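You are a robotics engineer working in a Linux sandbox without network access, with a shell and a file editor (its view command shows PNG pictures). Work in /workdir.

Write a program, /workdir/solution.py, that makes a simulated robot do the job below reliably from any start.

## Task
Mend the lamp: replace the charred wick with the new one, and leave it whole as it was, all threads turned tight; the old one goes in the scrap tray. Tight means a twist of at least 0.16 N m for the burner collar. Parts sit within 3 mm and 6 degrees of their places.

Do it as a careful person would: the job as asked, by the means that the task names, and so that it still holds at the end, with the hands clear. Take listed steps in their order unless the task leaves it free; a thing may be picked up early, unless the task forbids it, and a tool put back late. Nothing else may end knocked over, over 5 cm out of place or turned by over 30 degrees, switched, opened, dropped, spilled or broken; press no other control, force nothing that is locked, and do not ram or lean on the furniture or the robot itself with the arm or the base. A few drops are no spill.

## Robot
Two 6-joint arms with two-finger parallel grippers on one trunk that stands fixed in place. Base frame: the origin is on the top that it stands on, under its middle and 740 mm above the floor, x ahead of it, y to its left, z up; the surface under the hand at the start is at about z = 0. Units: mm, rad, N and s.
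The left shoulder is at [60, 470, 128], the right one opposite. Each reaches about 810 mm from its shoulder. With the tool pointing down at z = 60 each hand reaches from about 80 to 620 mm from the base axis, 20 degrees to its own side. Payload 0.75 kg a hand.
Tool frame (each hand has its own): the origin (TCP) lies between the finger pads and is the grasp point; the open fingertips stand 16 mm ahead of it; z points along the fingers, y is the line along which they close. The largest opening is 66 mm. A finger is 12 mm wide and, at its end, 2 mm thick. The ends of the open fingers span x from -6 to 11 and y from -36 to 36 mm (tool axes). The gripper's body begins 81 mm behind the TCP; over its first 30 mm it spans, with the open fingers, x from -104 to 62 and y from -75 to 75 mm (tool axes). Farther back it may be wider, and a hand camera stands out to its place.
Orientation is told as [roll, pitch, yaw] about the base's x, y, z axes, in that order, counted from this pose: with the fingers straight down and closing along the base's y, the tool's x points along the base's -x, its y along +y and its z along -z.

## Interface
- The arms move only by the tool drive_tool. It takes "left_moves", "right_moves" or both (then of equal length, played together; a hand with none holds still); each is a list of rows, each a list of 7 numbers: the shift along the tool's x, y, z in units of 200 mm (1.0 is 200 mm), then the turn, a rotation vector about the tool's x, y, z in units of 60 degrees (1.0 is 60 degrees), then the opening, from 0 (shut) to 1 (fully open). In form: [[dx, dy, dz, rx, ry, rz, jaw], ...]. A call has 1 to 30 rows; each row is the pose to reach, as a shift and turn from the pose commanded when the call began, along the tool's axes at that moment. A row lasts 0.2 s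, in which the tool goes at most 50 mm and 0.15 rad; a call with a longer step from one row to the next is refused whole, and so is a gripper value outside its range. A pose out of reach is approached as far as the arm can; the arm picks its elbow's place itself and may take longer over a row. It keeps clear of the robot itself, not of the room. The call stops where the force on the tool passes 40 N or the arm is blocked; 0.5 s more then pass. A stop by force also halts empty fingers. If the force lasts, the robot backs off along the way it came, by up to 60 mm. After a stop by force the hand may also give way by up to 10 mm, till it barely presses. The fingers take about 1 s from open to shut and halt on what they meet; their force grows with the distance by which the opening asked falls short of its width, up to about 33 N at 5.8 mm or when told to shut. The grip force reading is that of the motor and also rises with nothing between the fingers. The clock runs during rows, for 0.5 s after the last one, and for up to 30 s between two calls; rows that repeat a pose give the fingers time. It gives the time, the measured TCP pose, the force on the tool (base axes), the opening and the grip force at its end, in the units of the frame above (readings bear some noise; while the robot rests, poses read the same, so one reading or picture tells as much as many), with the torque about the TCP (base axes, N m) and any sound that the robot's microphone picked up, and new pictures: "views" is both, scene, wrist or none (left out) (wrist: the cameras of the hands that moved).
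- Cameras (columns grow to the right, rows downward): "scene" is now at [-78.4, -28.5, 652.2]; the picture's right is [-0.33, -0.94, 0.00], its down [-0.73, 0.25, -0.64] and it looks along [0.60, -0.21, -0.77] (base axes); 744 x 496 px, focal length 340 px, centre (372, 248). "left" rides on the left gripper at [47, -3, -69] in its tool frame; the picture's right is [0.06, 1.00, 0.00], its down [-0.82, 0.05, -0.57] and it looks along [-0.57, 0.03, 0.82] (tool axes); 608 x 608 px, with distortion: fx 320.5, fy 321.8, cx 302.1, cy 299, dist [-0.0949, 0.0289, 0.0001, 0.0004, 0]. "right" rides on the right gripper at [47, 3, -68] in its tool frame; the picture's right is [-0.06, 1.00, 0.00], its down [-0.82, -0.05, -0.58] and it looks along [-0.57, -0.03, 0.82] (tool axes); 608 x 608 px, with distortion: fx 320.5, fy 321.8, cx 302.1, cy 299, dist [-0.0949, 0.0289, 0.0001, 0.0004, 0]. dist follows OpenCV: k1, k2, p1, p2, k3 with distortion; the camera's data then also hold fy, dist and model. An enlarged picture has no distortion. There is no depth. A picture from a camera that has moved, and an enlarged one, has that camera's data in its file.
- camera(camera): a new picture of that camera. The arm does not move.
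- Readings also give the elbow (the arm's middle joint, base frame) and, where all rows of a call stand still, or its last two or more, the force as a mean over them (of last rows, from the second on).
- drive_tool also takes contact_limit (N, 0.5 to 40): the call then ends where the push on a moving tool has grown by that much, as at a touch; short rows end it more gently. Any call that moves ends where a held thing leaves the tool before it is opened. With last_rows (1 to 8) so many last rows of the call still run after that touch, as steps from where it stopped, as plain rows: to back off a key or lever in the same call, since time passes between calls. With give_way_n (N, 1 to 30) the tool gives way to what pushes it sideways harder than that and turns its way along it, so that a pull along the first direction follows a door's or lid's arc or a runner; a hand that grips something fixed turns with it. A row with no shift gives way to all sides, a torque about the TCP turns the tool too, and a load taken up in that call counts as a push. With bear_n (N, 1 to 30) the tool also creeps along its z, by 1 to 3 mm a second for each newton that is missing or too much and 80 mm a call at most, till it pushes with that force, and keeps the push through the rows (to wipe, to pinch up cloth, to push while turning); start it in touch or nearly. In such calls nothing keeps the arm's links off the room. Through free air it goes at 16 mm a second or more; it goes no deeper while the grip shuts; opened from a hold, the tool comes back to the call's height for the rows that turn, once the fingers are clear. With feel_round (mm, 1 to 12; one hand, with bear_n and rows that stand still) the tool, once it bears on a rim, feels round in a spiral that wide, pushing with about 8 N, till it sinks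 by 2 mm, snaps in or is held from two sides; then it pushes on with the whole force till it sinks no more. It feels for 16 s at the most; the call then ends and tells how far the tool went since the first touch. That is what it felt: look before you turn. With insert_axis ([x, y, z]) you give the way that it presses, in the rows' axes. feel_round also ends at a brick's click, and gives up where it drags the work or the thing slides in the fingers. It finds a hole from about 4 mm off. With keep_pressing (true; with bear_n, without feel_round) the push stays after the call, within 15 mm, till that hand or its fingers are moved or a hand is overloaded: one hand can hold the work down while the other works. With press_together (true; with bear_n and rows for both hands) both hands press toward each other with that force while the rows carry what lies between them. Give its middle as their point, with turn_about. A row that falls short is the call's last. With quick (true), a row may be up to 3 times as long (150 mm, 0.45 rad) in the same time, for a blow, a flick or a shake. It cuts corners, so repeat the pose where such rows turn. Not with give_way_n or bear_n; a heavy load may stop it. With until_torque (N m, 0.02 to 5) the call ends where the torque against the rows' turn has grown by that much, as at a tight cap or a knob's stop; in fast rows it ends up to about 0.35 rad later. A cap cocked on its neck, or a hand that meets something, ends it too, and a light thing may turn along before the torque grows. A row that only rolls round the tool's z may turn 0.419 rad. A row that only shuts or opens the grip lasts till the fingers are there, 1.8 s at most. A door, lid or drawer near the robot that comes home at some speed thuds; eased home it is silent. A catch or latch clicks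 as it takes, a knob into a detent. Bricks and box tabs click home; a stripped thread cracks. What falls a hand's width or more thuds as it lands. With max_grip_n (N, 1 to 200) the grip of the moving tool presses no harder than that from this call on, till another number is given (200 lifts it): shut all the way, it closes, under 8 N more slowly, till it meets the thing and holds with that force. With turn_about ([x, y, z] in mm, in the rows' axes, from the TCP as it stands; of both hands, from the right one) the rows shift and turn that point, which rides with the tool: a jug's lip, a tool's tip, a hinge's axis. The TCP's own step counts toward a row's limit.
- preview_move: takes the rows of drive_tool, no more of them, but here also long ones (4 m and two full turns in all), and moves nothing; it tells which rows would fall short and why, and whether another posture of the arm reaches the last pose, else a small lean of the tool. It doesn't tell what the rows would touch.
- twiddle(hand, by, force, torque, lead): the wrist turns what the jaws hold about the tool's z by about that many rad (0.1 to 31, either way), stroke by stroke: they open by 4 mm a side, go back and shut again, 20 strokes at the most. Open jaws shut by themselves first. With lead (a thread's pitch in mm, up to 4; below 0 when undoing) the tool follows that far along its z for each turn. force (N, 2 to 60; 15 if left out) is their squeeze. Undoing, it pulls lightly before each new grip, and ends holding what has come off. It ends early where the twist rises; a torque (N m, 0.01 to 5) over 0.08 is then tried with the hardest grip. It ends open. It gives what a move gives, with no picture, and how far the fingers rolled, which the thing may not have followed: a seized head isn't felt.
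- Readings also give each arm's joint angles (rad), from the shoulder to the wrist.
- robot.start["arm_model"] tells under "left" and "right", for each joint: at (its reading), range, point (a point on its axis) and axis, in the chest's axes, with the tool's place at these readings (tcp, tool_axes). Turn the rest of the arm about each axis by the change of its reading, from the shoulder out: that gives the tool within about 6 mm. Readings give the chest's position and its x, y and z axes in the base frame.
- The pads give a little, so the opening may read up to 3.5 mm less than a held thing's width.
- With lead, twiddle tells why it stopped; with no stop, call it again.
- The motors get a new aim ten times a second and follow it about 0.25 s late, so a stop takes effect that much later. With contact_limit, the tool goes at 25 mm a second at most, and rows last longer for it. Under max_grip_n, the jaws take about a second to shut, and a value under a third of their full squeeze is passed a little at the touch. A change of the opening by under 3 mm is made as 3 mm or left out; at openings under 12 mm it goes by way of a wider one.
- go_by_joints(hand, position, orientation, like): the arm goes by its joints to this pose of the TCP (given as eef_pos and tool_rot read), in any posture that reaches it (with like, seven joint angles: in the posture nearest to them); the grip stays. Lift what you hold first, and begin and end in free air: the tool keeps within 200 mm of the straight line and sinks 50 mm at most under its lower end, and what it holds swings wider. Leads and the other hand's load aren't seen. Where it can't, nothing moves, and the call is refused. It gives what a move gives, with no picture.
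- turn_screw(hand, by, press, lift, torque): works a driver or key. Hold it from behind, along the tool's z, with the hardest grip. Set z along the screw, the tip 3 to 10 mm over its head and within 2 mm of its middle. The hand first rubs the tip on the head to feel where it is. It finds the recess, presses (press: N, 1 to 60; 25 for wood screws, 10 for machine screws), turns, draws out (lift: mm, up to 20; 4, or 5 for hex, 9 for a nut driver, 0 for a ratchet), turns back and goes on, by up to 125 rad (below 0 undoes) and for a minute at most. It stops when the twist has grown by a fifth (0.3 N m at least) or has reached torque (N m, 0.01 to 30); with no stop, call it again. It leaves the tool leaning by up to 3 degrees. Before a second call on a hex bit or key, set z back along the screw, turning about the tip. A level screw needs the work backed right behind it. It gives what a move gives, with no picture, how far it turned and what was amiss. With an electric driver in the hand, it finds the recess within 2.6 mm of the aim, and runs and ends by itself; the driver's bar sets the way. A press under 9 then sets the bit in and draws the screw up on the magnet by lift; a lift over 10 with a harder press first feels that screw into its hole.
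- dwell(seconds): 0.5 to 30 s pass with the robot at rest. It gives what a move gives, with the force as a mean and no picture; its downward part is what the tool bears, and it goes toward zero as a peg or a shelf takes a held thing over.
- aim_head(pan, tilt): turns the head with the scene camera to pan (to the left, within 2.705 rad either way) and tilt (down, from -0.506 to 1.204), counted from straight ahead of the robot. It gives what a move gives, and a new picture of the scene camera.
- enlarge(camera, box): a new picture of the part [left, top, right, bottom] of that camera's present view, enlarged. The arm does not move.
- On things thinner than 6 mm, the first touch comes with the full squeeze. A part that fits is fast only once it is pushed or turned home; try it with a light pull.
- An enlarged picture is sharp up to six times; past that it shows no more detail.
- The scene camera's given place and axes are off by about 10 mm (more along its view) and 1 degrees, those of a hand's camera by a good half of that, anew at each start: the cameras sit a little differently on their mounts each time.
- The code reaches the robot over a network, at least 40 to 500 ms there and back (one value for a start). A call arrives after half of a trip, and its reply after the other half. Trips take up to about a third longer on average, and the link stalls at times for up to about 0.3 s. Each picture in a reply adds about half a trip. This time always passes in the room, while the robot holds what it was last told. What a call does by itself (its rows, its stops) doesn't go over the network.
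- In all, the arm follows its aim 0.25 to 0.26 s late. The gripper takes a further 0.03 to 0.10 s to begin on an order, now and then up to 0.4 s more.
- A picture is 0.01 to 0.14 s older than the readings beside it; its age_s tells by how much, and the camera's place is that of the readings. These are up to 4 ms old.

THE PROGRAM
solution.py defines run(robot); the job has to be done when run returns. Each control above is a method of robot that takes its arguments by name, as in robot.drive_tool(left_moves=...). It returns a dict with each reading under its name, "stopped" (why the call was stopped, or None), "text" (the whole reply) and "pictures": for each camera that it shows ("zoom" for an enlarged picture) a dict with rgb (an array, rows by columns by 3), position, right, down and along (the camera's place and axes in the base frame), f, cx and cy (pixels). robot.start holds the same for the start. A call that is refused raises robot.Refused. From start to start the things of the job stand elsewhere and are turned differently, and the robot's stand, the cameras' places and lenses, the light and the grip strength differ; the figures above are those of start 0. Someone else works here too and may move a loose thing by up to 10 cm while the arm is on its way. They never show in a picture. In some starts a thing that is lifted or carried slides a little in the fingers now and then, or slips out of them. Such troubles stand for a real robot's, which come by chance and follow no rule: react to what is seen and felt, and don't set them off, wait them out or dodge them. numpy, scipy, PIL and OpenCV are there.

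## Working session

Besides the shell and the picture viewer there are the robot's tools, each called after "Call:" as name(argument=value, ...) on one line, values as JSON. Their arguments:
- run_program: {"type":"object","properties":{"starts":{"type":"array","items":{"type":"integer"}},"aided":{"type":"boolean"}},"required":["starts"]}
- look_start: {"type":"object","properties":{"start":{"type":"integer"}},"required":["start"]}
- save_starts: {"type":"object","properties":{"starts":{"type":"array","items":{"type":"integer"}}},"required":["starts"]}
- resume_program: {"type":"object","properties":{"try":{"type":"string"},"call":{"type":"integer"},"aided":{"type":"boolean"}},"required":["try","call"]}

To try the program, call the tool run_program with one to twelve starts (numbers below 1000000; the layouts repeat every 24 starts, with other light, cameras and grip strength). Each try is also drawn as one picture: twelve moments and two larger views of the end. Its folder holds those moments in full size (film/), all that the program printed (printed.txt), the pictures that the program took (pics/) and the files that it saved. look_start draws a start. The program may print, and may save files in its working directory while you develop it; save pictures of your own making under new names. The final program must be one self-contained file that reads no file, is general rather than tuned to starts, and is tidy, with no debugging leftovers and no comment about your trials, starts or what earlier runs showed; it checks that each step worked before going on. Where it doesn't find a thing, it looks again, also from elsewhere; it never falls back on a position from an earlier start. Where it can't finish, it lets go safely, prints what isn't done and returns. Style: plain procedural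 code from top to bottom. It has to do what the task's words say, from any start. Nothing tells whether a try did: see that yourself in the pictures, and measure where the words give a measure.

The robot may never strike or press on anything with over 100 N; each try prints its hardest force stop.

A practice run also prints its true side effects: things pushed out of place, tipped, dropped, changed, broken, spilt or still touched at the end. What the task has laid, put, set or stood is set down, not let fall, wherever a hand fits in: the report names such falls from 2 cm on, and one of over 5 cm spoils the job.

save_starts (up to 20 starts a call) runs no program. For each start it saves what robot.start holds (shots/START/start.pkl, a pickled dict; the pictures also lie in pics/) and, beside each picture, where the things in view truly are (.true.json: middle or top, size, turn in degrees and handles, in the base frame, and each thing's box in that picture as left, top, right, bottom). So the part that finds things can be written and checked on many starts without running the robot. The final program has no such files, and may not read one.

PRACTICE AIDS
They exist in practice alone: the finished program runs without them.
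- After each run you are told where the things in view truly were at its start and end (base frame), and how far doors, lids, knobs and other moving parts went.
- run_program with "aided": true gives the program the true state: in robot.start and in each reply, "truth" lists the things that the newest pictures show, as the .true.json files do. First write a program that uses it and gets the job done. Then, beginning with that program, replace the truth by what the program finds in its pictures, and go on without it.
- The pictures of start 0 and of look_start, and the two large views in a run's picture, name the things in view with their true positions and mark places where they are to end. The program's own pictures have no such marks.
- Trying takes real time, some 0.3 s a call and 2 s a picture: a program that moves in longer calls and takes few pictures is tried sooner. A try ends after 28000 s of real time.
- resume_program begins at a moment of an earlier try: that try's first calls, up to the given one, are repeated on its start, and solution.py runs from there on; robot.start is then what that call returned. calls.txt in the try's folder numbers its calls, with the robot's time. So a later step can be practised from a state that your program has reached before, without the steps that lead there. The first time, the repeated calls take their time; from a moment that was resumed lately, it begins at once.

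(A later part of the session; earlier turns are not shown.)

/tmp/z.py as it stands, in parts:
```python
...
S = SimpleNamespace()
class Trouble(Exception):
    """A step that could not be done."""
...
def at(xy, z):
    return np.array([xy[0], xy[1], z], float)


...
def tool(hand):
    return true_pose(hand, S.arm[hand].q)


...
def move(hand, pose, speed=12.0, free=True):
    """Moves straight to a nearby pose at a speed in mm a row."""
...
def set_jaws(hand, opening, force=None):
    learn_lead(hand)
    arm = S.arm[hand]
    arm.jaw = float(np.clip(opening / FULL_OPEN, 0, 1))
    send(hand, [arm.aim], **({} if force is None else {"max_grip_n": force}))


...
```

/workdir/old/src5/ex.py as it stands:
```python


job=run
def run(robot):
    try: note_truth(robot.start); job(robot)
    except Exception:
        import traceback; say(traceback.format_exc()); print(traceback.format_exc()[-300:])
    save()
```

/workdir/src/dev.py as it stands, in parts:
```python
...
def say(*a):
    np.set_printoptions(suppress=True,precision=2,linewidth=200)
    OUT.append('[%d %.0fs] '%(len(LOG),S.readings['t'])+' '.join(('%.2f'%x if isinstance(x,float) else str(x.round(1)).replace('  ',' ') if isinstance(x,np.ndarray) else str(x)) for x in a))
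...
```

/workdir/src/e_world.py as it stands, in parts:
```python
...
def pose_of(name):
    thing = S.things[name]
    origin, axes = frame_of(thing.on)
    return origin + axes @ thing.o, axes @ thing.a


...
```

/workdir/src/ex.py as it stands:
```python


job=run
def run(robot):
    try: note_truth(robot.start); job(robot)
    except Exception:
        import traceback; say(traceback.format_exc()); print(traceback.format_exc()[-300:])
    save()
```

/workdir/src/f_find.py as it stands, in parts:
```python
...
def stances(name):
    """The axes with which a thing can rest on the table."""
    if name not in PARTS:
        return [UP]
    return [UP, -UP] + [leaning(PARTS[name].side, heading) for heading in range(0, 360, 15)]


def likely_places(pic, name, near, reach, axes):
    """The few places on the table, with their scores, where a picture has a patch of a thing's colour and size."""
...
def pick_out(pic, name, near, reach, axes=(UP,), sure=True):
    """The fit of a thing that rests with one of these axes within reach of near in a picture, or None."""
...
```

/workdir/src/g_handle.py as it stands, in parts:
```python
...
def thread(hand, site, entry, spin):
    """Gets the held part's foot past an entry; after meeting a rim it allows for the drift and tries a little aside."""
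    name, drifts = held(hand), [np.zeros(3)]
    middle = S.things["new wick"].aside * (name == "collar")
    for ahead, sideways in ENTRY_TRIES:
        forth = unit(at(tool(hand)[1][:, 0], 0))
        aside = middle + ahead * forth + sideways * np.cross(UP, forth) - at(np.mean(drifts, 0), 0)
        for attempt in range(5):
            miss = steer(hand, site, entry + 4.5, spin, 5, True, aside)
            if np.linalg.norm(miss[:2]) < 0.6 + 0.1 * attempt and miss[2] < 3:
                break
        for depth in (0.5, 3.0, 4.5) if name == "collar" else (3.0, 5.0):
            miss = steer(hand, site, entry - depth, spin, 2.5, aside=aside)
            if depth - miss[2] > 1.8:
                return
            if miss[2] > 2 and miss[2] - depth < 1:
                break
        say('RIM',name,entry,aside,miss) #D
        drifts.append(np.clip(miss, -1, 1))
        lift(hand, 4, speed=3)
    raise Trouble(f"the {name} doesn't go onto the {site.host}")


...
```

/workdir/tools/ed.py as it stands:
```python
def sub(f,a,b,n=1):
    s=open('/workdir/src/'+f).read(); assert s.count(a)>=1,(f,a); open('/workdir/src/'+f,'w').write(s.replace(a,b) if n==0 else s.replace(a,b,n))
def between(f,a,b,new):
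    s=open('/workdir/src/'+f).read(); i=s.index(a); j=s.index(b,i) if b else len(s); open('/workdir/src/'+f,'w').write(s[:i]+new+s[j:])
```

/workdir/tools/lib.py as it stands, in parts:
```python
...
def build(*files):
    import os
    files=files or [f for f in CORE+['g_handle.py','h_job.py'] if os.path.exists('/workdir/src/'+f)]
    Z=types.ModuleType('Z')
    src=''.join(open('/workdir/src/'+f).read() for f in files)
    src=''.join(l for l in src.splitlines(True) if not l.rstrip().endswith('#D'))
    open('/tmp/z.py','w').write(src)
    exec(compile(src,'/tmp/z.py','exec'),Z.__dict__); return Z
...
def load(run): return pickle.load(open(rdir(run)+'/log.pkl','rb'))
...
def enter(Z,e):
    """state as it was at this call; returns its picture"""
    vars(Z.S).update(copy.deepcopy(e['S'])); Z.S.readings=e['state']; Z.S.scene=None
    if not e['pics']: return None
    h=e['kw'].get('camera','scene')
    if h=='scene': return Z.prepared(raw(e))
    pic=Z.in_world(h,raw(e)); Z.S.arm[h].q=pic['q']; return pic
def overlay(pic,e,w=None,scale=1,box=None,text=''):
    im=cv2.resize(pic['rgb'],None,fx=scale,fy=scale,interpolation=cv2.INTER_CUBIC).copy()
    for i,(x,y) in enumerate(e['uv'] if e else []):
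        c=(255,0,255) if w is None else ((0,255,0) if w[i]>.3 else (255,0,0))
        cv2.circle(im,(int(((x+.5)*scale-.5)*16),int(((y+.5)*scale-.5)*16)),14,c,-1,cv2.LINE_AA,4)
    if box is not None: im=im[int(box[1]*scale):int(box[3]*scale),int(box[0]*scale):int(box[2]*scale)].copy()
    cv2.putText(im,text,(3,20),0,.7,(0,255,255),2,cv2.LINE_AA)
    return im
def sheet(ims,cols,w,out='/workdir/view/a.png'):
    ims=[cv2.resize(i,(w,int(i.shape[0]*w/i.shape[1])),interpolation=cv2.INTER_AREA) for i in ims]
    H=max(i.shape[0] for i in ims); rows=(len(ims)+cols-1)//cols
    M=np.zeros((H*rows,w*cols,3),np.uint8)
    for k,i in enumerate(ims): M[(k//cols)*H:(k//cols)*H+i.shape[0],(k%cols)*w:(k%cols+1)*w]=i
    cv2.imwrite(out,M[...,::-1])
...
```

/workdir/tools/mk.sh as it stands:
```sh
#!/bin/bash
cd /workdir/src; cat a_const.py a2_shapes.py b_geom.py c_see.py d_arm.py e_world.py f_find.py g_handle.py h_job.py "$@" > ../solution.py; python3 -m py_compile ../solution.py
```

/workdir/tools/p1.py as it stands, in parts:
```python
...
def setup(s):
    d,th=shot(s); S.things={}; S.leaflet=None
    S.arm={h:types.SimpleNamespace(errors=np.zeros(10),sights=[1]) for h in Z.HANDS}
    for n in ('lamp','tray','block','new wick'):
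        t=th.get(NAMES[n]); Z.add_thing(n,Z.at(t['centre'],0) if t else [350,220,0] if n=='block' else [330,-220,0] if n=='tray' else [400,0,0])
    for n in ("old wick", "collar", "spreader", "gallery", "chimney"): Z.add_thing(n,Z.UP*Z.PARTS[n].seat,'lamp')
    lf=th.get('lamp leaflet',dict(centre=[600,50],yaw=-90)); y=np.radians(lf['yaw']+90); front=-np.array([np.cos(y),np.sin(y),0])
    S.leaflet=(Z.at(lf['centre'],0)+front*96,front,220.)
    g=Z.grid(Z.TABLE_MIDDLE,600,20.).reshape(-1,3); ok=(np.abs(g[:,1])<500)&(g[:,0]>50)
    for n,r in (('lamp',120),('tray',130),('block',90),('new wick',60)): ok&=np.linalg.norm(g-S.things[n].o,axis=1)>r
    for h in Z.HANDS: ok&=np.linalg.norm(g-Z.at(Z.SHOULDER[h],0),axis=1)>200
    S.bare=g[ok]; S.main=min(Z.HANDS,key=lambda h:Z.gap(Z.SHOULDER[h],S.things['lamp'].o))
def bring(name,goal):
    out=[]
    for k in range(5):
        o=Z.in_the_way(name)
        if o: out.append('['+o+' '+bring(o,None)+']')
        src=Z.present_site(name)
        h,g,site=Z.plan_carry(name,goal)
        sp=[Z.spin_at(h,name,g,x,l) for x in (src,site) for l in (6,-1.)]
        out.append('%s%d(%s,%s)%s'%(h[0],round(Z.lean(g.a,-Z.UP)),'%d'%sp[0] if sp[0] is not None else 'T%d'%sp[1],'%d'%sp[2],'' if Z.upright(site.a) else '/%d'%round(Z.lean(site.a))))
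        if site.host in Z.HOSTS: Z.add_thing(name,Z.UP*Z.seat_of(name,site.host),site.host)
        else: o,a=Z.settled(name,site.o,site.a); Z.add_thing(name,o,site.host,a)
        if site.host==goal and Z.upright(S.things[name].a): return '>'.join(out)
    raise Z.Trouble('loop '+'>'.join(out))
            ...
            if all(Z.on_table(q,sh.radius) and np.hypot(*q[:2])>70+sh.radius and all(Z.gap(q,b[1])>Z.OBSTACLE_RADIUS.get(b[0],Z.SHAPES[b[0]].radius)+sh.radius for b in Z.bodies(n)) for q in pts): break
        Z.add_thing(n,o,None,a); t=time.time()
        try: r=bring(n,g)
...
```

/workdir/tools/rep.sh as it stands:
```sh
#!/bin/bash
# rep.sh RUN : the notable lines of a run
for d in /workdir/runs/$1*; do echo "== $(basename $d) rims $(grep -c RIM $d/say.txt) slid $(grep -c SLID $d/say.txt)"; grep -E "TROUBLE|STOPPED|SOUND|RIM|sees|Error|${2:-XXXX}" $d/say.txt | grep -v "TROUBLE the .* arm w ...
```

```bash
cd /workdir/tools; cat > q.py <<'E'
from ed import *
sub('g_handle.py','''middle = S.things["new wick"].aside * (name == "collar")''','''middle = S.things["new wick"].aside if name == "collar" else np.zeros(3)''')
E
python3 q.py; sed -i "s/Z.PARTS\[n\].seat,'lamp')/Z.PARTS[n].seat,on='lamp')/; s/Z.seat_of(name,site.host),site.host)/Z.seat_of(name,site.host),on=site.host)/; s/Z.add_thing(name,o,site.host,a)/Z.add_thing(name,o,a,site.host)/; s/Z.add_thing(n,o,None,a)/Z.add_thing(n,o,a)/" p1.py; cd ..; tools/rep.sh 023 "pull|SLID" | grep -v AttributeError | cut -c1-150
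```

```text
== 023_start42 rims 0 slid 7
[35 79s] load chimney q 0.25/0.32 [ 1.5 -0.4 -0.5] 0.7 SLID w 41.20 [418.9 96. 177. ] true [414  98 176] y-102 t0
[37 86s] load chimney q 0.35/0.25 [-1.5 0.3 0.4] 0.7 SLID w 41.20 [100. 181.1 69. ] true [ 95 182  66] y-138 t1
[45 102s] load chimney q 0.39/0.35 [ 2. -0.5 -1. ] 1.3 SLID w 41.20 [ 99.9 175.5  3.3] true [ 95 180   0] y-138 t1
[94 206s] load spreader q 0.61/0.67 [-1.1 0.  1.2] 0.8 SLID w 27.60 [417.8 96.5 160.8] true [414  99 160] y-102 t1
[99 216s] load spreader q 0.56/0.61 [0. 0.1 0.8] 2.3 SLID w 27.60 [406.4 266.7 33.8] true [400 270  33] y-86 t1
[121 250s] load spreader q 0.61/0.56 [1.3 0.1 0.1] 3.1 SLID w 27.60 [405.2 265.9  5.5] true [397 270   6] y-86 t0
[123 253s] load spreader q 0.58/0.61 [ 1.7 -0. -0.6] 3.2 SLID w 27.60 [407. 265.3  5.1] true [398 270   6] y-86 t1
[240 450s] pull [-0.2 0.5 95.5] true [413  99   0] y-102 t0 [416.8 97.6 114.5] F [ 3.1 -2.8 -1.6] Tz 0.03 spin 108.9 lag 2 w 53.10 15.00
== 023_start43 rims 0 slid 3
[35 70s] load chimney q 0.42/0.47 [ 1.1 -0.5 -0.4] 0.4 SLID w 40.10 [314.5 30.8 179.3] true [336  32 179] y-72 t0
[47 92s] load chimney q 0.36/0.42 [ 1.2 0.3 -0.7] 1.0 SLID w 40.10 [363.5 418.8  0.1] true [377 421   0] y-22 t0
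[113 206s] load spreader q 0.64/0.72 [-0.9 -0.  1. ] 0.9 SLID w 27.50 [379.1 170.3 11.7] true [398 172  10] y-84 t2
[242 384s] pull [-0.1 -0.3 95.7] true [338  31   0] y-72 t0 [315.7 30. 114.9] F [-0.1 -0.4 -3. ] Tz -0.03 spin 106.8 lag 1 w 52.20 17.40
== 023_start44 rims 0 slid 5
[37 78s] load chimney q 0.30/0.38 [ 1.2 -0.2 -0.4] 0.5 SLID w 40.60 [392.3 103.7 178.4] true [396  78 178] y-89 t0
[39 85s] load chimney q 0.39/0.30 [-1.2 0.3 0.3] 0.6 SLID w 40.60 [100.2 159.6 70.2] true [106 141  70] y-124 t1
[100 203s] load spreader q 0.70/0.74 [-1.8 -0.1 1.1] 2.4 SLID w 27.60 [391.4 104.3 161.3] true [395  78 160] y-90 t2
[105 212s] load spreader q 0.56/0.70 [0.2 0. 0.8] 2.9 SLID w 27.60 [344.3 244.4 35.7] true [350 220  36] y-80 t0
[111 221s] load spreader q 0.61/0.56 [ 1.5 -0.1 -1.1] 1.9 SLID w 27.60 [344.2 244.4 22.4] true [349 221  22] y-80 t3
[250 432s] pull [-0.1 0.6 94.7] true [396  79   0] y-89 t0 [391.9 105.8 114.2] F [ 0.4 -0.1 -1.3] Tz 0.05 spin 112.5 lag -1 w 52.50 17.10
== 023_start45 rims 0 slid 2
[33 61s] load chimney q 0.31/0.43 [ 1.2 -0.1 -0.4] 0.5 SLID w 41.00 [418.5 149.4 180. ] true [419 138 180] y-110 t0
[65 122s] load gallery q 0.65/0.64 [ 2.2 -0.  1.6] 8.6 SLID w 57.60 [421.1 148.3 183.3] true [420 138 182] y-109 t0
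[230 341s] pull [ 0.4 -0.2 95.4] true [420 137   0] y-109 t0 [420.2 148.8 114.2] F [ 7.1 -7.9 0.8] Tz 0.00 spin 106.9 lag -2 w 52.60 15.70
[290 435s] STOPPED  row 11 (left hand): the held thing left the tool
[297 450s] head sees new wick 0.59 [269.6 114.5  0.8] 0.59 33.15 true [256 103   0] y150 t0
[299 456s] hand sees new wick [269.9 114.7 28.3] left 0.71 [256.5 114.5 -0.4] 0.37 -134.75 true [256 103   0] y150 t0
== 023_start46 rims 0 slid 10
[31 56s] load chimney q 0.36/0.43 [ 1.3 -0.4 -0.5] 0.4 SLID w 41.20 [286.3 27.2 178.2] true [304  36 178] y-92 t0
[39 70s] load chimney q 0.40/0.36 [-1.2 0.2 0.4] 0.4 SLID w 41.20 [121. 218.5  1.2] true [137 226   0] y-105 t1
[94 164s] load spreader q 0.67/0.69 [-2. -0.1 1. ] 2.5 SLID w 27.50 [285.3 27.8 159.4] true [303  37 158] y-92 t3
[105 178s] load spreader q 0.61/0.67 [ 0.3 -0.1 1. ] 3.2 SLID w 27.50 [382.1 260.1 29.3] true [397 271  30] y-61 t1
[111 185s] load spreader q 0.61/0.61 [ 1.4 -0.1 -1.1] 1.5 SLID w 27.50 [383. 259.7 22.5] true [397 271  23] y-62 t3
[117 192s] load spreader q 0.63/0.61 [-1.2 0.  0.8] 1.4 SLID w 27.50 [383.8 259.1  6.3] true [399 270   5] y-62 t6
[119 194s] load spreader q 0.63/0.63 [-0.6 -0.  1.1] 0.1 SLID w 27.50 [384.6 258.5  5.3] true [399 270   6] y-61 t3
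[121 197s] load spreader q 0.59/0.63 [1. 0. 0.3] 2.9 SLID w 27.50 [385.3 258.8  3.9] true [398 271   6] y-61 t0
[123 199s] load spreader q 0.61/0.59 [ 1.6 -0. -1.6] 1.6 SLID w 27.50 [385.4 258.5  3.9] true [397 271   6] y-62 t2
[125 202s] load spreader q 0.68/0.61 [ 2.1 -0. -3.5] 0.3 SLID w 27.50 [386.3 257.7  2.8] true [398 271   6] y-62 t0
[248 361s] pull [-0.2 0.1 96.4] true [303  37   0] y-92 t0 [285.1 28. 115.5] F [ 0.3 -0.6 -0.6] Tz 0.03 spin 112.1 lag 2 w 52.90 17.80
== 023_start47 rims 0 slid 1
[117 226s] load spreader q 0.55/0.70 [-1.5 -0.1 0.9] 1.6 SLID w 27.50 [395.4 276.5  7.4] true [401 270   6] y-117 t0
[244 420s] pull [ 0.  0.4 94. ] true [432 144   0] y-98 t0 [425.9 151.1 113.8] F [ 1.6 -0.3 -2.3] Tz -0.02 spin 109.4 lag 2 w 52.90 15.80
== 023_start48 rims 0 slid 4
[47 93s] load chimney q 0.40/0.40 [ 2.4 -0.6 -1.1] 1.4 SLID w 41.20 [120.4 117.3  3. ] true [111 134   0] y-106 t0
[99 192s] load spreader q 0.68/0.70 [-1.4 0.1 1.4] 1.0 SLID w 27.50 [399.2 201.4 41.3] true [391 217  41] y-64 t0
[111 208s] load spreader q 0.58/0.68 [ 2.3 -0. -1.2] 5.3 SLID w 27.50 [406.4 205.2 12.7] true [397 221  14] y-63 t1
[115 214s] load spreader q 0.62/0.58 [-1.4 0.  1.4] 0.7 SLID w 27.50 [406. 204.9  6.2] true [397 221   5] y-63 t5
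[240 395s] pull [-0.1 0.3 95.9] true [338  32   0] y-83 t0 [344.8 16.6 115.2] F [-4.5 6.6 -3.7] Tz 0.03 spin 109.6 lag 6 w 53.10 16.80
== 023_start62 rims 0 slid 2
[41 85s] load chimney q 0.32/0.46 [ 1.2 0.3 -0.4] 0.8 SLID w 40.60 [362.5 458.9  1.7] true [350 469   0] y-41 t0
[43 89s] load chimney q 0.32/0.32 [ 1.6 0.2 -0.7] 1.0 SLID w 40.60 [363.3 459.1  1.8] true [350 469   0] y-41 t0
[238 400s] pull [ 0.1 -0.3 95.7] true [250  40   0] y-105 t0 [258.5 28.9 115.1] F [ 2.1 -2.4 -2.2] Tz 0.01 spin 106.0 lag -3 w 52.70 15.90
```

```bash
cd /workdir; tools/mk.sh dev.py ex.py; cd tools; python3 p1.py | tail -3
```

```text
21 l20(0,0) l0(0,0) l15(0,-30) l0(0,0) l0(0,0) l0(0,0) l0(0,0) l15(-30,0) l0(0,0) l20(0,0) 0s
22 l20(0,0) l0(0,0) l15(0,0) l0(0,30) r15(0,0) l30(-85,0) l0(30,0) l15(0,0) l0(0,0) l20(0,0) 0s
23 l20(0,0) l0(0,0) l15(0,-30) l0(0,0) l0(0,0)>r0(0,0) l0(60,0) l0(0,0) l15(-30,0) l0(0,0) l20(0,0) 0s
```

Call:
run_program(starts=[45,49], aided=true)

```text
start 45: the program ran to its end; ended at 884 s after 622 calls; force stops 0; side effects: none; picture: runs/024_start45/film.png
truly, at the start (base frame, mm): oil lamp base middle [421.0, 137.0, 71.0], turned -109.0 degrees; new wick middle [257.0, 102.0, 28.0], turned 145.0 degrees; flame spreader middle [421.0, 137.0, 142.0], turned -109.0 degrees; chimney gallery middle [421.0, 137.0, 111.0], turned -109.0 degrees; glass chimney middle [421.0, 137.0, 178.0], turned -109.0 degrees; burner collar middle [421.0, 137.0, 108.0], turned -109.0 degrees; charred wick middle [421.0, 137.0, 113.0], turned -109.0 degrees; scrap tray top [166.0, -41.0, 4.0], turned -49.0 degrees; scrap tray middle [166.0, -41.0, 15.0], turned -49.0 degrees; spreader block middle [400.0, 270.0, 12.0], turned -90.0 degrees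; lamp leaflet middle [643.0, 115.0, 133.0], turned -90.0 degrees
truly, at the end (base frame, mm): oil lamp base middle [421.0, 137.0, 71.0], turned -109.0 degrees; new wick middle [421.0, 137.0, 113.0], turned 136.0 degrees; flame spreader middle [421.0, 137.0, 142.0], turned -107.0 degrees; chimney gallery middle [421.0, 137.0, 111.0], turned -115.0 degrees; glass chimney middle [421.0, 137.0, 178.0], turned -115.0 degrees; burner collar middle [421.0, 137.0, 108.0], turned -22.0 degrees; charred wick middle [188.0, -47.0, 32.0], turned -147.0 degrees; scrap tray top [166.0, -41.0, 4.0], turned -49.0 degrees; spreader block middle [399.0, 271.0, 12.0], turned -90.0 degrees
The lamp has its new wick and is whole again; the charred wick is in the scrap tray.

start 49: the program ran to its end; ended at 954 s after 638 calls; force stops 0; side effects: none; picture: runs/024_start49/film.png
truly, at the start (base frame, mm): oil lamp base middle [238.0, 98.0, 71.0], turned -91.0 degrees; new wick middle [168.0, -67.0, 28.0], turned -29.0 degrees; flame spreader middle [238.0, 98.0, 142.0], turned -91.0 degrees; chimney gallery middle [238.0, 98.0, 111.0], turned -91.0 degrees; glass chimney middle [238.0, 98.0, 178.0], turned -91.0 degrees; burner collar middle [238.0, 98.0, 108.0], turned -91.0 degrees; charred wick middle [238.0, 98.0, 113.0], turned -91.0 degrees; scrap tray top [349.0, -234.0, 4.0], turned -94.0 degrees; spreader block middle [350.0, 220.0, 12.0], turned -90.0 degrees; scrap tray middle [349.0, -234.0, 15.0], turned -94.0 degrees; lamp leaflet middle [578.0, 92.0, 133.0], turned -81.0 degrees
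truly, at the end (base frame, mm): oil lamp base middle [238.0, 98.0, 71.0], turned -91.0 degrees; new wick middle [239.0, 98.0, 113.0], turned -16.0 degrees; flame spreader middle [238.0, 98.0, 142.0], turned -121.0 degrees; chimney gallery middle [239.0, 98.0, 111.0], turned -91.0 degrees; glass chimney middle [239.0, 98.0, 178.0], turned -90.0 degrees; burner collar middle [238.0, 98.0, 108.0], turned 14.0 degrees; charred wick middle [346.0, -227.0, 32.0], turned -94.0 degrees; scrap tray top [349.0, -234.0, 4.0], turned -94.0 degrees; scrap tray middle [349.0, -234.0, 15.0], turned -94.0 degrees; spreader block middle [349.0, 222.0, 12.0], turned -90.0 degrees
The lamp has its new wick and is whole again; the charred wick is in the scrap tray.
```

```bash
cd /workdir; tools/rep.sh 024 "TIGHT" | cut -c1-250
```

```text
== 024_start45 rims 0 slid 11
[489 694s] TIGHT 0.15 [11. 24. 26. 26. 28. 36. 32. 32. 35. 33. 37. 46. 56.] true [421 137  85] y-22 t0 true [421 137   0] y-109 t0
== 024_start49 rims 1 slid 3
[358 560s] RIM collar 126 [-0.1 0.2 0. ] [-0.1 1.1 3.3]
[493 739s] TIGHT 0.09 [ 5. 14. 8. 9. 26. 28. 29. 33. 36. 33. 38. 29. 53.] true [238  98  85] y14 t0 true [238  98   0] y-91 t0
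```

View /workdir/runs/024_start45/film.png

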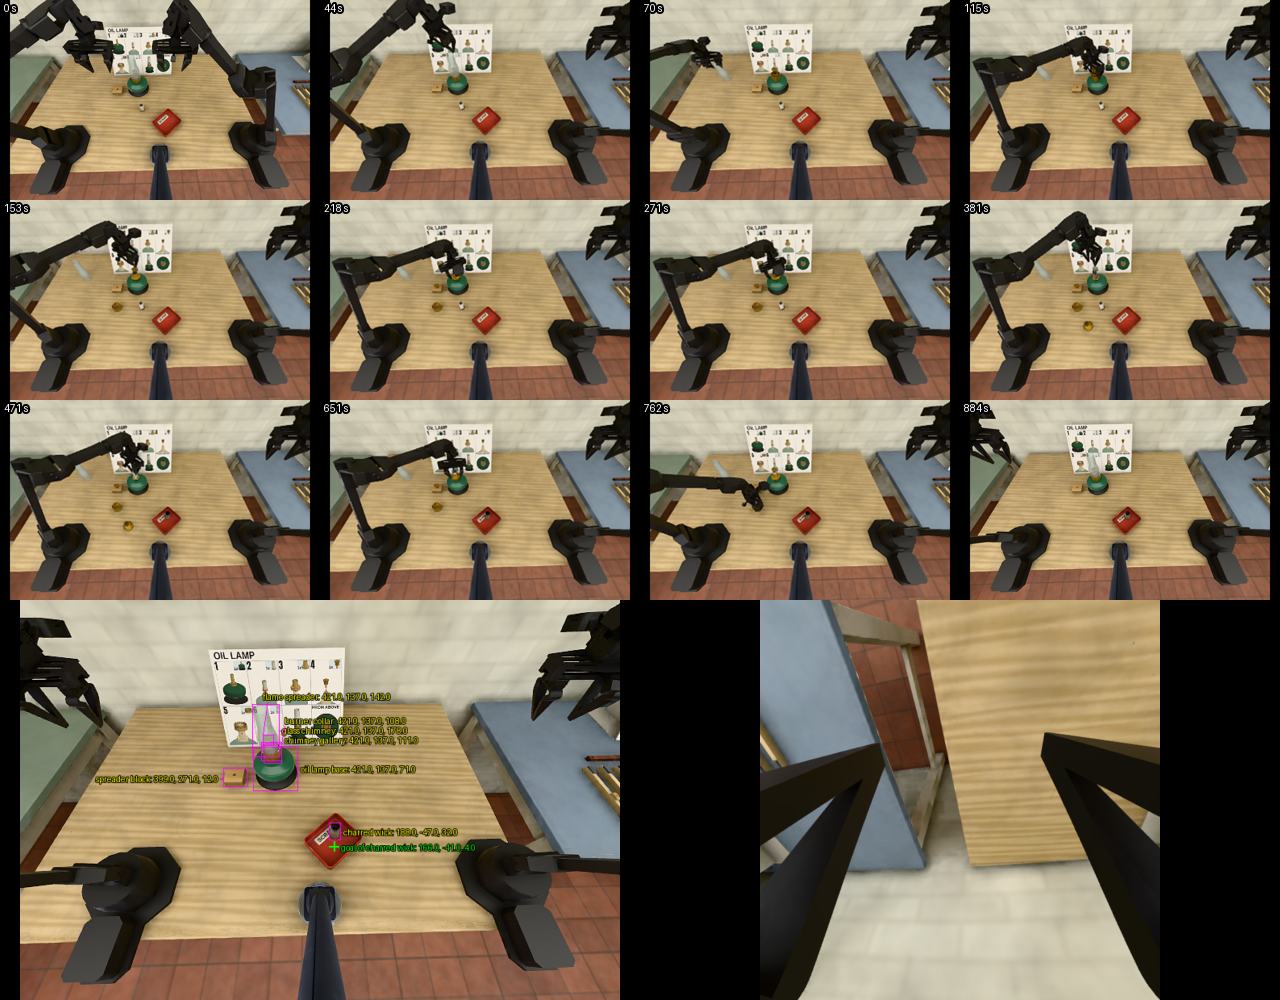

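```bash
cd /workdir/tools; cat > q.py <<'E'
from lib import *
import re,os
for d in sorted(glob.glob('/workdir/runs/0[12]*')):
    if not os.path.exists(d+'/say.txt') : continue
    s=open(d+'/say.txt').read()
    for m in re.finditer(r'\[(\d+) (\d+)s\] STOPPED.*row (\d+).*left the tool',s):
        L=pickle.load(open(d+'/log.pkl','rb')); k=int(m[1])-1; e=L[k]; h='left' if 'left_moves' in e['kw'] else 'right'
        n=[n for n,t in e['S']['things'].items() if t.on==h] if 'things' in e['S'] else None
        print(d[-11:],m[1],m[2],'row',m[3],'of',len(e['kw'][h+'_moves']),n,e['chain'][-40:],'from',L[k-1]['state'][h+'_eef_pos'],'to',e['state'][h+'_eef_pos'],'w',e['state'][h+'_grip_width'])
import collections
c=collections.Counter()
for d in sorted(glob.glob('/workdir/runs/02[134]*')):
    for e in pickle.load(open(d+'/log.pkl','rb')):
        for m in re.findall(r'[^\n]*(?:sound|thud|crack|click|heard)[^\n]*',e['text'] or ''): c[m[:80]]+=1
print(c)
E
python3 q.py
```

```text
014_start24 66 116 row 8 of 17 ['gallery'] send<follow<move<lift<pick<bring<job from [339.0, 38.4, 120.2] to [339.7, 39.3, 156.0] w 24.2
016_start24 208 313 row 4 of 20 ['collar'] send<follow<travel<put<bring<job from [341.7, 37.9, 183.8] to [334.7, 49.1, 226.7] w 23.3
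018_start28 198 341 row 13 of 15 ['collar'] send<follow<move<lift<pick<bring<job from [320.1, 125.8, 110.6] to [319.9, 125.6, 177.5] w 19.5
018_start28 228 385 row 9 of 12 [] send<roll<unscrew<pick<bring<job from [320.7, 125.8, 106.4] to [292.2, 109.6, 107.1] w 0.0
021_start36 240 388 row 4 of 5 [] send<roll<roll_until<unscrew<pick<bring from [188.6, 101.9, 106.7] to [176.2, 93.9, 107.2] w 0.0
023_start45 290 435 row 11 of 15 ['new wick'] d<follow<move<lift<lift_clear<pick<bring from [257.4, 98.7, 50.1] to [257.0, 100.2, 97.8] w 7.0
Counter()
```

```bash
cd /workdir; cat > src/x5.py <<'E'


import sys as _sys
DONE=set(); _lift_clear=lift_clear; RNG=[None]; SKIP=set()
def lift_clear(hand,name,top):
    _lift_clear(hand,name,top)
    f=_sys._getframe(1)
    if f.f_code.co_name!='pick': return
    key=(name,f.f_back.f_locals.get('goal'))
    if RNG[0] is None: RNG[0]=np.random.default_rng(int(1000*abs(S.things['lamp'].o[0]))%9973)
    if key in DONE or (name=='chimney' and RNG[0].random()<0.6): DONE.add(key); return
    DONE.add(key); p,axes=tool(hand); off=at(RNG[0].normal(0,4,2),RNG[0].uniform(-12,5))
    move(hand,(p+off,axes)); say('DROP',name,key[1],off,pose_of(name)[0])
    set_jaws(hand,S.things[name].girth+14); set_jaws(hand,0)
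    raise Trouble('test drop')
E
tools/mk.sh dev.py ex.py x5.py
```

```text
(no output)
```

Call:
run_program(starts=[50,51,52,53], aided=true)

```text
start 50: the program ran to its end; ended at 495 s after 184 calls; force stops 1, the hardest at 40 N; side effects: none; picture: runs/025_start50/film.png
truly, at the start (base frame, mm): oil lamp base middle [231.0, 56.0, 71.0], turned -87.0 degrees; new wick middle [254.0, -74.0, 28.0], turned 91.0 degrees; flame spreader middle [231.0, 56.0, 142.0], turned -87.0 degrees; chimney gallery middle [231.0, 56.0, 111.0], turned -87.0 degrees; glass chimney middle [231.0, 56.0, 178.0], turned -87.0 degrees; burner collar middle [231.0, 56.0, 108.0], turned -87.0 degrees; charred wick middle [231.0, 56.0, 113.0], turned -87.0 degrees; scrap tray top [230.0, -264.0, 4.0], turned -115.0 degrees; spreader block middle [350.0, 220.0, 12.0], turned -90.0 degrees; scrap tray middle [230.0, -264.0, 15.0], turned -115.0 degrees; lamp leaflet middle [617.0, -32.0, 133.0], turned -87.0 degrees
truly, at the end (base frame, mm): oil lamp base middle [231.0, 56.0, 71.0], turned -87.0 degrees; new wick middle [254.0, -74.0, 28.0], turned 91.0 degrees; flame spreader middle [232.0, 56.0, 142.0], turned -87.0 degrees; chimney gallery middle [231.0, 56.0, 111.0], turned -95.0 degrees; glass chimney middle [251.0, 60.0, 186.0], turned -111.0 degrees; burner collar middle [231.0, 56.0, 108.0], turned -87.0 degrees; scrap tray top [230.0, -264.0, 4.0], turned -115.0 degrees; scrap tray middle [230.0, -264.0, 15.0], turned -115.0 degrees; spreader block middle [350.0, 220.0, 12.0], turned -90.0 degrees
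Stopped: no hand can carry the chimney to the table. Not done: take the chimney off; take the gallery off; stand the flame spreader in its block; unscrew the collar; put the charred wick in the scrap tray; put the new wick on; screw the collar on tight; put the flame spreader back; put the gallery back; put the chimney back.

start 51: the program ran to its end; ended at 536 s after 220 calls; force stops 0; side effects: none; picture: runs/025_start51/film.png
truly, at the start (base frame, mm): oil lamp base middle [249.0, 171.0, 71.0], turned -119.0 degrees; new wick middle [436.0, 161.0, 28.0], turned -55.0 degrees; flame spreader middle [249.0, 171.0, 142.0], turned -119.0 degrees; chimney gallery middle [249.0, 171.0, 111.0], turned -119.0 degrees; glass chimney middle [249.0, 171.0, 178.0], turned -119.0 degrees; burner collar middle [249.0, 171.0, 108.0], turned -119.0 degrees; charred wick middle [249.0, 171.0, 113.0], turned -119.0 degrees; scrap tray top [321.0, -200.0, 4.0], turned -105.0 degrees; spreader block middle [400.0, 270.0, 12.0], turned -90.0 degrees; lamp leaflet middle [631.0, 149.0, 133.0], turned -92.0 degrees; scrap tray middle [321.0, -200.0, 15.0], turned -105.0 degrees
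truly, at the end (base frame, mm): oil lamp base middle [249.0, 171.0, 71.0], turned -119.0 degrees; new wick middle [436.0, 161.0, 28.0], turned -55.0 degrees; flame spreader middle [249.0, 171.0, 142.0], turned -119.0 degrees; chimney gallery middle [190.0, 360.0, 12.0], turned -89.0 degrees; glass chimney middle [343.0, 510.0, 75.0], turned -57.0 degrees; burner collar middle [249.0, 171.0, 108.0], turned -119.0 degrees; charred wick middle [249.0, 171.0, 113.0], turned -119.0 degrees; scrap tray top [321.0, -200.0, 4.0], turned -105.0 degrees; spreader block middle [400.0, 270.0, 12.0], turned -90.0 degrees; scrap tray middle [321.0, -200.0, 15.0], turned -105.0 degrees
Stopped: the gallery is not where it was. Not done: take the gallery off; stand the flame spreader in its block; unscrew the collar; put the charred wick in the scrap tray; put the new wick on; screw the collar on tight; put the flame spreader back; put the gallery back; put the chimney back.

start 52: the program ran to its end; ended at 835 s after 475 calls; force stops 0; side effects: none; picture: runs/025_start52/film.png
truly, at the start (base frame, mm): oil lamp base middle [319.0, 123.0, 71.0], turned -92.0 degrees; new wick middle [457.0, -30.0, 28.0], turned 14.0 degrees; flame spreader middle [319.0, 123.0, 142.0], turned -92.0 degrees; chimney gallery middle [319.0, 123.0, 111.0], turned -92.0 degrees; glass chimney middle [319.0, 123.0, 178.0], turned -92.0 degrees; burner collar middle [319.0, 123.0, 108.0], turned -92.0 degrees; charred wick middle [319.0, 123.0, 113.0], turned -92.0 degrees; scrap tray top [327.0, -202.0, 4.0], turned -108.0 degrees; spreader block middle [400.0, 270.0, 12.0], turned -90.0 degrees; lamp leaflet middle [616.0, 230.0, 133.0], turned -88.0 degrees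; scrap tray middle [327.0, -202.0, 15.0], turned -108.0 degrees
truly, at the end (base frame, mm): oil lamp base middle [319.0, 123.0, 71.0], turned -92.0 degrees; new wick middle [457.0, -31.0, 28.0], turned 15.0 degrees; flame spreader middle [266.0, 387.0, 10.0], turned 50.0 degrees; chimney gallery middle [135.0, 165.0, 12.0], turned -114.0 degrees; glass chimney middle [355.0, 522.0, 75.0], turned -40.0 degrees; burner collar middle [319.0, 123.0, 108.0], turned -92.0 degrees; charred wick middle [319.0, 122.0, 113.0], turned -92.0 degrees; scrap tray top [327.0, -202.0, 4.0], turned -108.0 degrees; spreader block middle [398.0, 280.0, 12.0], turned -90.0 degrees; scrap tray middle [327.0, -202.0, 15.0], turned -108.0 degrees
Stopped: no hand can carry the spreader to the block. Not done: stand the flame spreader in its block; unscrew the collar; put the charred wick in the scrap tray; put the new wick on; screw the collar on tight; put the flame spreader back; put the gallery back; put the chimney back.

start 53: the program ran to its end; ended at 503 s after 217 calls; force stops 0; side effects: none; picture: runs/025_start53/film.png
truly, at the start (base frame, mm): oil lamp base middle [333.0, 107.0, 71.0], turned -45.0 degrees; new wick middle [102.0, -67.0, 28.0], turned -57.0 degrees; flame spreader middle [333.0, 107.0, 142.0], turned -45.0 degrees; chimney gallery middle [333.0, 107.0, 111.0], turned -45.0 degrees; glass chimney middle [333.0, 107.0, 178.0], turned -45.0 degrees; burner collar middle [333.0, 107.0, 108.0], turned -45.0 degrees; charred wick middle [333.0, 107.0, 113.0], turned -45.0 degrees; scrap tray top [340.0, -149.0, 4.0], turned -116.0 degrees; spreader block middle [350.0, 270.0, 12.0], turned -90.0 degrees; lamp leaflet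 middle [590.0, 96.0, 133.0], turned -97.0 degrees
truly, at the end (base frame, mm): 
Stopped: no hand can carry the gallery to the table. Not done: take the gallery off; stand the flame spreader in its block; unscrew the collar; put the charred wick in the scrap tray; put the new wick on; screw the collar on tight; put the flame spreader back; put the gallery back; put the chimney back.
```

```bash
cd /workdir; for s in 50 51 53; do echo == $s; sed -n '/DROP/,$p' runs/025_start$s/say.txt | grep -E "DROP|TROUBLE|STOPPED|sees|on host|PLAN|took" | cut -c1-165 | head -17; done
```

```text
== 50
[36 65s] DROP chimney None [ 7.8 -2.2 -1.8] [245.4 56.8 178. ]
[38 69s] TROUBLE test drop
[43 76s] on host chimney 0.15 [ 0.2  0.1 114.9] lean 0.45 true [211  64 104] y-89 t20
[43 76s] on host chimney 0.25 [ 1.9  1.3 113.9] lean 26.45 true [211  64 104] y-89 t20
[46 84s] head sees chimney 0.40 [372.3 136.5 34.8] 91.56 -137.02 true [211  64 104] y-89 t20
[48 91s] hand sees chimney [317.5 85.4 32.7] left 0.29 [275.5 -80.9 32.9] 90.39 -13.69 true [211  64 104] y-89 t20
[50 104s] hand sees chimney [360.5 58.6 -0.8] left 0.53 [549.6 37.1 31.1] 88.55 98.40 true [211  64 104] y-89 t20
[50 104s] TROUBLE no hand can carry the chimney to the table
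[55 113s] head sees chimney 0.40 [372.2 136.5 34.8] 91.41 -136.90 true [211  64 104] y-89 t20
[63 138s] STOPPED drive_tool stopped in row 15 (left hand): the force on the tool passed its limit at 40 N (the readings are from after the stop); the commanded pose
[63 138s] TROUBLE the left arm was stopped: stopped in row 15 (left hand): the force on the tool passed its limit at 40 N (the readings are from after the stop); the
[72 150s] head sees chimney 0.29 [555.4 -92.6 31.4] 93.89 -90.58 true [251  60 103] y-111 t17
[86 189s] hand sees chimney [ 554.7 -167.4  26.3] right 0.30 [ 507.2 -291.9  33.6] 90.99 90.73 true [251  60 103] y-111 t17
[86 189s] PLAN chimney None right 76 None [ 460. -400.  -0.] 0
[89 204s] TROUBLE the chimney is not where it was
[98 216s] head sees chimney 0.29 [555. -92.2 31.8] 93.70 -90.74 true [251  60 103] y-111 t17
[100 231s] hand sees chimney [ 554. -167.1  26.9] right 0.32 [545.2 -73.3 32.7] 96.39 91.75 true [251  60 103] y-111 t17
== 51
[70 133s] DROP gallery None [-1.3 9.3 -6.3] [271.5 166.5 173.2]
[72 138s] TROUBLE test drop
[78 148s] on host gallery 0.30 [ 0.3 -0.6 101.3] lean 1.30 true [190 360   0] y-89 t180
[78 148s] on host gallery 0.41 [ 4.8 -7.1 89.5] lean 14.10 true [190 360   0] y-89 t180
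[81 156s] head sees gallery 0.68 [213.3 347.6 22.6] 178.93 -83.39 true [190 360   0] y-89 t180
[81 156s] hand sees gallery [213.3 347.3 10.6] None None None None None true [190 360   0] y-89 t180
[83 162s] hand sees gallery [393.5 159.1 -0.3] left 0.48 [454.5 150.6 28.8] 81.03 73.65 true [190 360   0] y-89 t180
[83 162s] PLAN gallery None left 41 None [100. 140. -0.] 0
[86 171s] TROUBLE the gallery is not where it was
[91 184s] on host gallery 0.36 [0. 1.4 9.1] lean 0.23 true [190 360   0] y-89 t180
[91 184s] on host gallery 0.37 [0.1 1.6 3.8] lean 3.14 true [190 360   0] y-89 t180
[94 190s] head sees gallery 0.67 [213.3 347.6 22.6] 178.93 -82.56 true [190 360   0] y-89 t180
[94 190s] hand sees gallery [213.3 347.3 10.6] None None None None None true [190 360   0] y-89 t180
[96 197s] hand sees gallery [393.5 159.1 -0.3] left 0.49 [454.5 150.5 28.9] 81.21 73.44 true [190 360   0] y-89 t180
[96 197s] PLAN gallery None left 41 None [100. 140. -0.] 0
[99 206s] TROUBLE the gallery is not where it was
[104 219s] on host gallery 0.34 [-0.1 1.5 8.4] lean 0.23 true [190 360   0] y-89 t180
== 53
[33 57s] DROP chimney None [ 0.3 3.3 -9.5] [329. 110.3 168.8]
[35 61s] TROUBLE test drop
[40 70s] on host chimney 0.54 [ -0.3 -0.1 104.3] lean 1.90 true [333 106 103] y-43 t0
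[40 70s] on host chimney 0.52 [ -1.3 -0.1 104.3] lean 2.07 true [333 106 103] y-43 t0
[43 78s] head sees chimney 0.34 [471.6 58.6 34.9] 88.25 -96.22 true [333 106 103] y-43 t0
[45 88s] hand sees chimney [463.5 -16.  37.2] left 0.37 [ 388.1 -198.8  32.2] 92.31 39.24 true [333 106 103] y-43 t0
[45 88s] PLAN chimney None left 20 None [460. 480. -0.] 0
[46 95s] TROUBLE the left arm has no free way to [329. 107. 296.]
[51 106s] on host chimney 0.49 [ -0.1  0.6 104. ] lean 1.37 true [333 106 103] y-43 t0
[51 106s] on host chimney 0.50 [ -0.8  1.5 104. ] lean 1.74 true [333 106 103] y-43 t0
[54 113s] head sees chimney 0.43 [478.  48.6 34. ] 90.50 -101.22 true [333 106 103] y-43 t0
[56 121s] hand sees chimney [463.4 -24.9 33.4] left 0.41 [ 654.2 -297.3  32.5] 103.41 62.90 true [333 106 103] y-43 t0
[56 121s] PLAN chimney None left 20 None [460. 480. -0.] 0
[65 136s] took chimney w 40.50 [ 37.9 -0. 109.9] tight [-0.4 -0.1 0.1] 0.2 q 0.43 loose [-0.4 -0.2 0.1] 0.2 q 0.43 0.43 true [333 107 103] y-43 t0
[83 168s] PLAN gallery None left 0 None [140. 100. -0.] 0
[99 200s] took gallery w 57.40 [ 1.4 -0. 20.7] tight [0.1 0.1 0.4] 0.1 q 0.71 loose [0.1 0.1 0.6] 0.2 q 0.71 0.71 true [333 107  99] y-46 t0
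[102 208s] DROP gallery None [ 2.  2.3 -2.6] [333.3 108. 177.7]
```

```bash
cd /workdir; for s in 52; do echo == $s; sed -n '/DROP/,$p' runs/025_start$s/say.txt | grep -E "DROP|TROUBLE|STOPPED|sees|PLAN|took|PUT" | cut -c1-165 | head -42; done
```

```text
== 52
[33 57s] DROP chimney None [-0.6 2. -5.7] [323.4 123.6 169.1]
[35 60s] TROUBLE test drop
[46 74s] head sees chimney 0.41 [569.9 15.5 30.8] 92.29 92.72 true [319 124 103] y-103 t0
[48 89s] hand sees chimney [566.4 90.4 27.8] left 0.34 [736.4 -82.8 29.8] 99.47 168.07 true [319 124 103] y-103 t0
[48 89s] PLAN chimney None left 20 None [360. 520. -0.] 0
[57 108s] took chimney w 40.60 [ 38.7 -0. 109.6] tight [ 0.6 -0.4 -0.2] 0.3 q 0.45 loose [ 0.6 -0.4 -0.2] 0.3 q 0.45 0.45 true [319 124 103] y-103 t0
[73 137s] PUT chimney None true [355 522   0] y-40 t0 true [319 123   0] y-92 t0
[73 137s] PLAN gallery None left 0 None [140. 160. -0.] 0
[89 169s] took gallery w 57.90 [ 0.7 0. 18.7] tight [0.5 0. 0.4] 0.1 q 0.71 loose [0.5 0. 0.6] 0.3 q 0.71 0.71 true [319 123  99] y-92 t0
[92 176s] DROP gallery None [ 0.6 3.5 -0.1] [326.2 122.5 178.2]
[94 181s] TROUBLE test drop
[105 198s] head sees gallery 0.53 [437. 161.5 -0.1] 0.02 -160.00 true [318 125 111] y-93 t16
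[107 209s] hand sees gallery [437. 161.5 11.9] left None None None None true [318 125 111] y-93 t16
[107 209s] PLAN gallery None left 0 None [140. 160. -0.] 0
[118 224s] took gallery w 57.90 [ 0.8 0. 17.7] tight [-0.2 -0. -0.7] 0.9 q 0.66 loose [-0.3 0. -0.8] 1.8 q 0.67 0.67 true [318 125 111] y-93 t16
[134 252s] PUT gallery None true [135 165   0] y-114 t0 true [319 123   0] y-92 t0
[134 252s] PLAN spreader block left 15 block [423.4 277.5  6. ] 0
[145 267s] took spreader w 27.60 [11.3 0. 41.7] tight [-0.2 -0. -0.2] 0.2 q 0.74 loose [ 0. -0.1 -0.3] 0.6 q 0.74 0.74 true [319 122 123] y-92 t0
[148 273s] DROP spreader block [-3.6 1.9 -7.5] [321.1 121.6 151.4]
[150 276s] TROUBLE test drop
[160 292s] head sees spreader 0.58 [498.5 -16.  7.1] 79.20 165.36 true [452  -8 -12] y-73 t76
[162 301s] hand sees spreader [480.9 -11.4 10.6] left 0.73 [475.5 -16.4  5.2] 76.23 166.36 true [452  -8 -12] y-73 t76
[162 301s] PLAN spreader block left 61 None [189.  35.5  5.8] 76
[177 321s] took spreader w 27.60 [-29.6  0.  26.3] tight [-0.4 -0.3 -0.1] 0.1 q 0.61 loose [-0.8 -0.4 -0.4] 1.2 q 0.65 0.65 true [452 -10 -12] y-73 t76
[195 351s] PUT spreader None true [176  21 -13] y-8 t76 true [319 123   0] y-92 t0
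[195 351s] PLAN spreader block left 52 block [423.4 277.5  6. ] 0
[204 362s] took spreader w 27.40 [-25.8  0.  28.9] tight [-0.  0.1 -0.1] 0.1 q 0.70 loose [-0.1 0. -0.2] 0.4 q 0.71 0.78 true [176  21 -13] y-7 t76
[206 366s] TROUBLE the left hand can't get at the block
[208 367s] TROUBLE the left hand can't get at the block
[225 389s] TROUBLE the spreader sticks on its way down
[242 416s] PUT spreader None true [174  25 -13] y0 t76 true [319 123   0] y-92 t0
[248 429s] head sees spreader 0.70 [197.  37.5  8. ] 75.65 -115.18 true [174  25 -13] y0 t76
[250 437s] hand sees spreader [189.4 21.2 12.6] left 0.77 [187.5 36.7  5.2] 74.65 -115.46 true [174  25 -13] y0 t76
[250 437s] PLAN spreader block left 35 block [423.4 277.5  6. ] 0
[261 456s] took spreader w 27.60 [-18.7 -0.  37.5] tight [-0.3 0.  0.3] 0.0 q 0.82 loose [-0.2 0.1 0.5] 0.3 q 0.82 0.82 true [174  26 -13] y1 t76
[269 475s] head sees block 0.68 [423.5 277.4  0. ] 0.02 -148.38 true [400 270   0] y-90 t0
[274 485s] head sees block 0.68 [423.5 277.4  0. ] 0.02 -149.25 true [400 270   0] y-90 t0
[279 495s] head sees block 0.69 [423.5 277.4  0. ] 0.02 -149.79 true [400 270   0] y-90 t0
[284 505s] head sees block 0.67 [423.5 277.4  0. ] 0.02 -148.39 true [400 270   0] y-90 t0
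[289 515s] head sees block 0.69 [423.5 277.5  0. ] 0.02 -148.86 true [400 270   0] y-90 t0
[289 515s] TROUBLE the block keeps moving
[296 526s] head sees block 0.69 [423.5 277.5  0. ] 0.02 -149.17 true [400 270   0] y-90 t0
```

```bash
cd /workdir/tools; sed -n '/DROP gallery/,$p' ../runs/025_start53/say.txt | grep -E "DROP|TROUBLE|STOPPED|sees|on host|PLAN|took" | cut -c1-150 | head -8; cat > q.py <<'E'
from lib import *
Z=build(); ims=[]
for run,k,n,p in (('025_start50',50,'chimney',[360.5,58.6,0]),('025_start53',45,'chimney',[463,-16,0]),('025_start51',83,'gallery',[393,159,0]),('025_start53',-1,'gallery',None)):
    L=load(run)
    if k<0:
        k=max(i for i,e in enumerate(L) if e['pics'] and 'find<locate' in e['chain'])+1; pic=enter(Z,L[k-1]); ims.append(overlay(pic,None,text=str(k))); continue
    pic=enter(Z,L[k-1]); f=Z.pick_out(pic,n,np.array(p,float),200,Z.stances(n))
    print([round(s,2) for s,_ in Z.likely_places(pic,n,np.array(p,float),200,Z.stances(n))])
    ims.append(overlay(pic,f and f.edges,f and f.weights,text='%s %.2f'%(n,f.quality if f else 0)))
sheet(ims,4,420)
E
python3 q.py
```

```text
[102 208s] DROP gallery None [ 2.  2.3 -2.6] [333.3 108. 177.7]
[104 212s] TROUBLE test drop
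[110 222s] on host gallery 0.28 [ 0.3 -0.5 101.7] lean 1.28 true [432  91  17] y-54 t132
[110 222s] on host gallery 0.43 [ -1.9 -3.2 155.8] lean 23.46 true [432  91  17] y-54 t132
[113 230s] head sees gallery 0.73 [429.  96.1 23.1] 177.41 -113.04 true [432  91  17] y-54 t132
[115 236s] hand sees gallery [428.8 95.6 11.1] left 0.69 [449.  99.2 23.6] 179.56 -179.15 true [432  91  17] y-54 t132
[115 236s] TROUBLE no hand can carry the gallery to the table
[121 249s] head sees gallery 0.73 [429.  96.1 23.1] 177.42 -112.73 true [432  91  17] y-54 t132
[0.92, 0.78, 0.74, 0.73]
[0.84, 0.76, 0.72, 0.72]
[0.61, 0.51]
```

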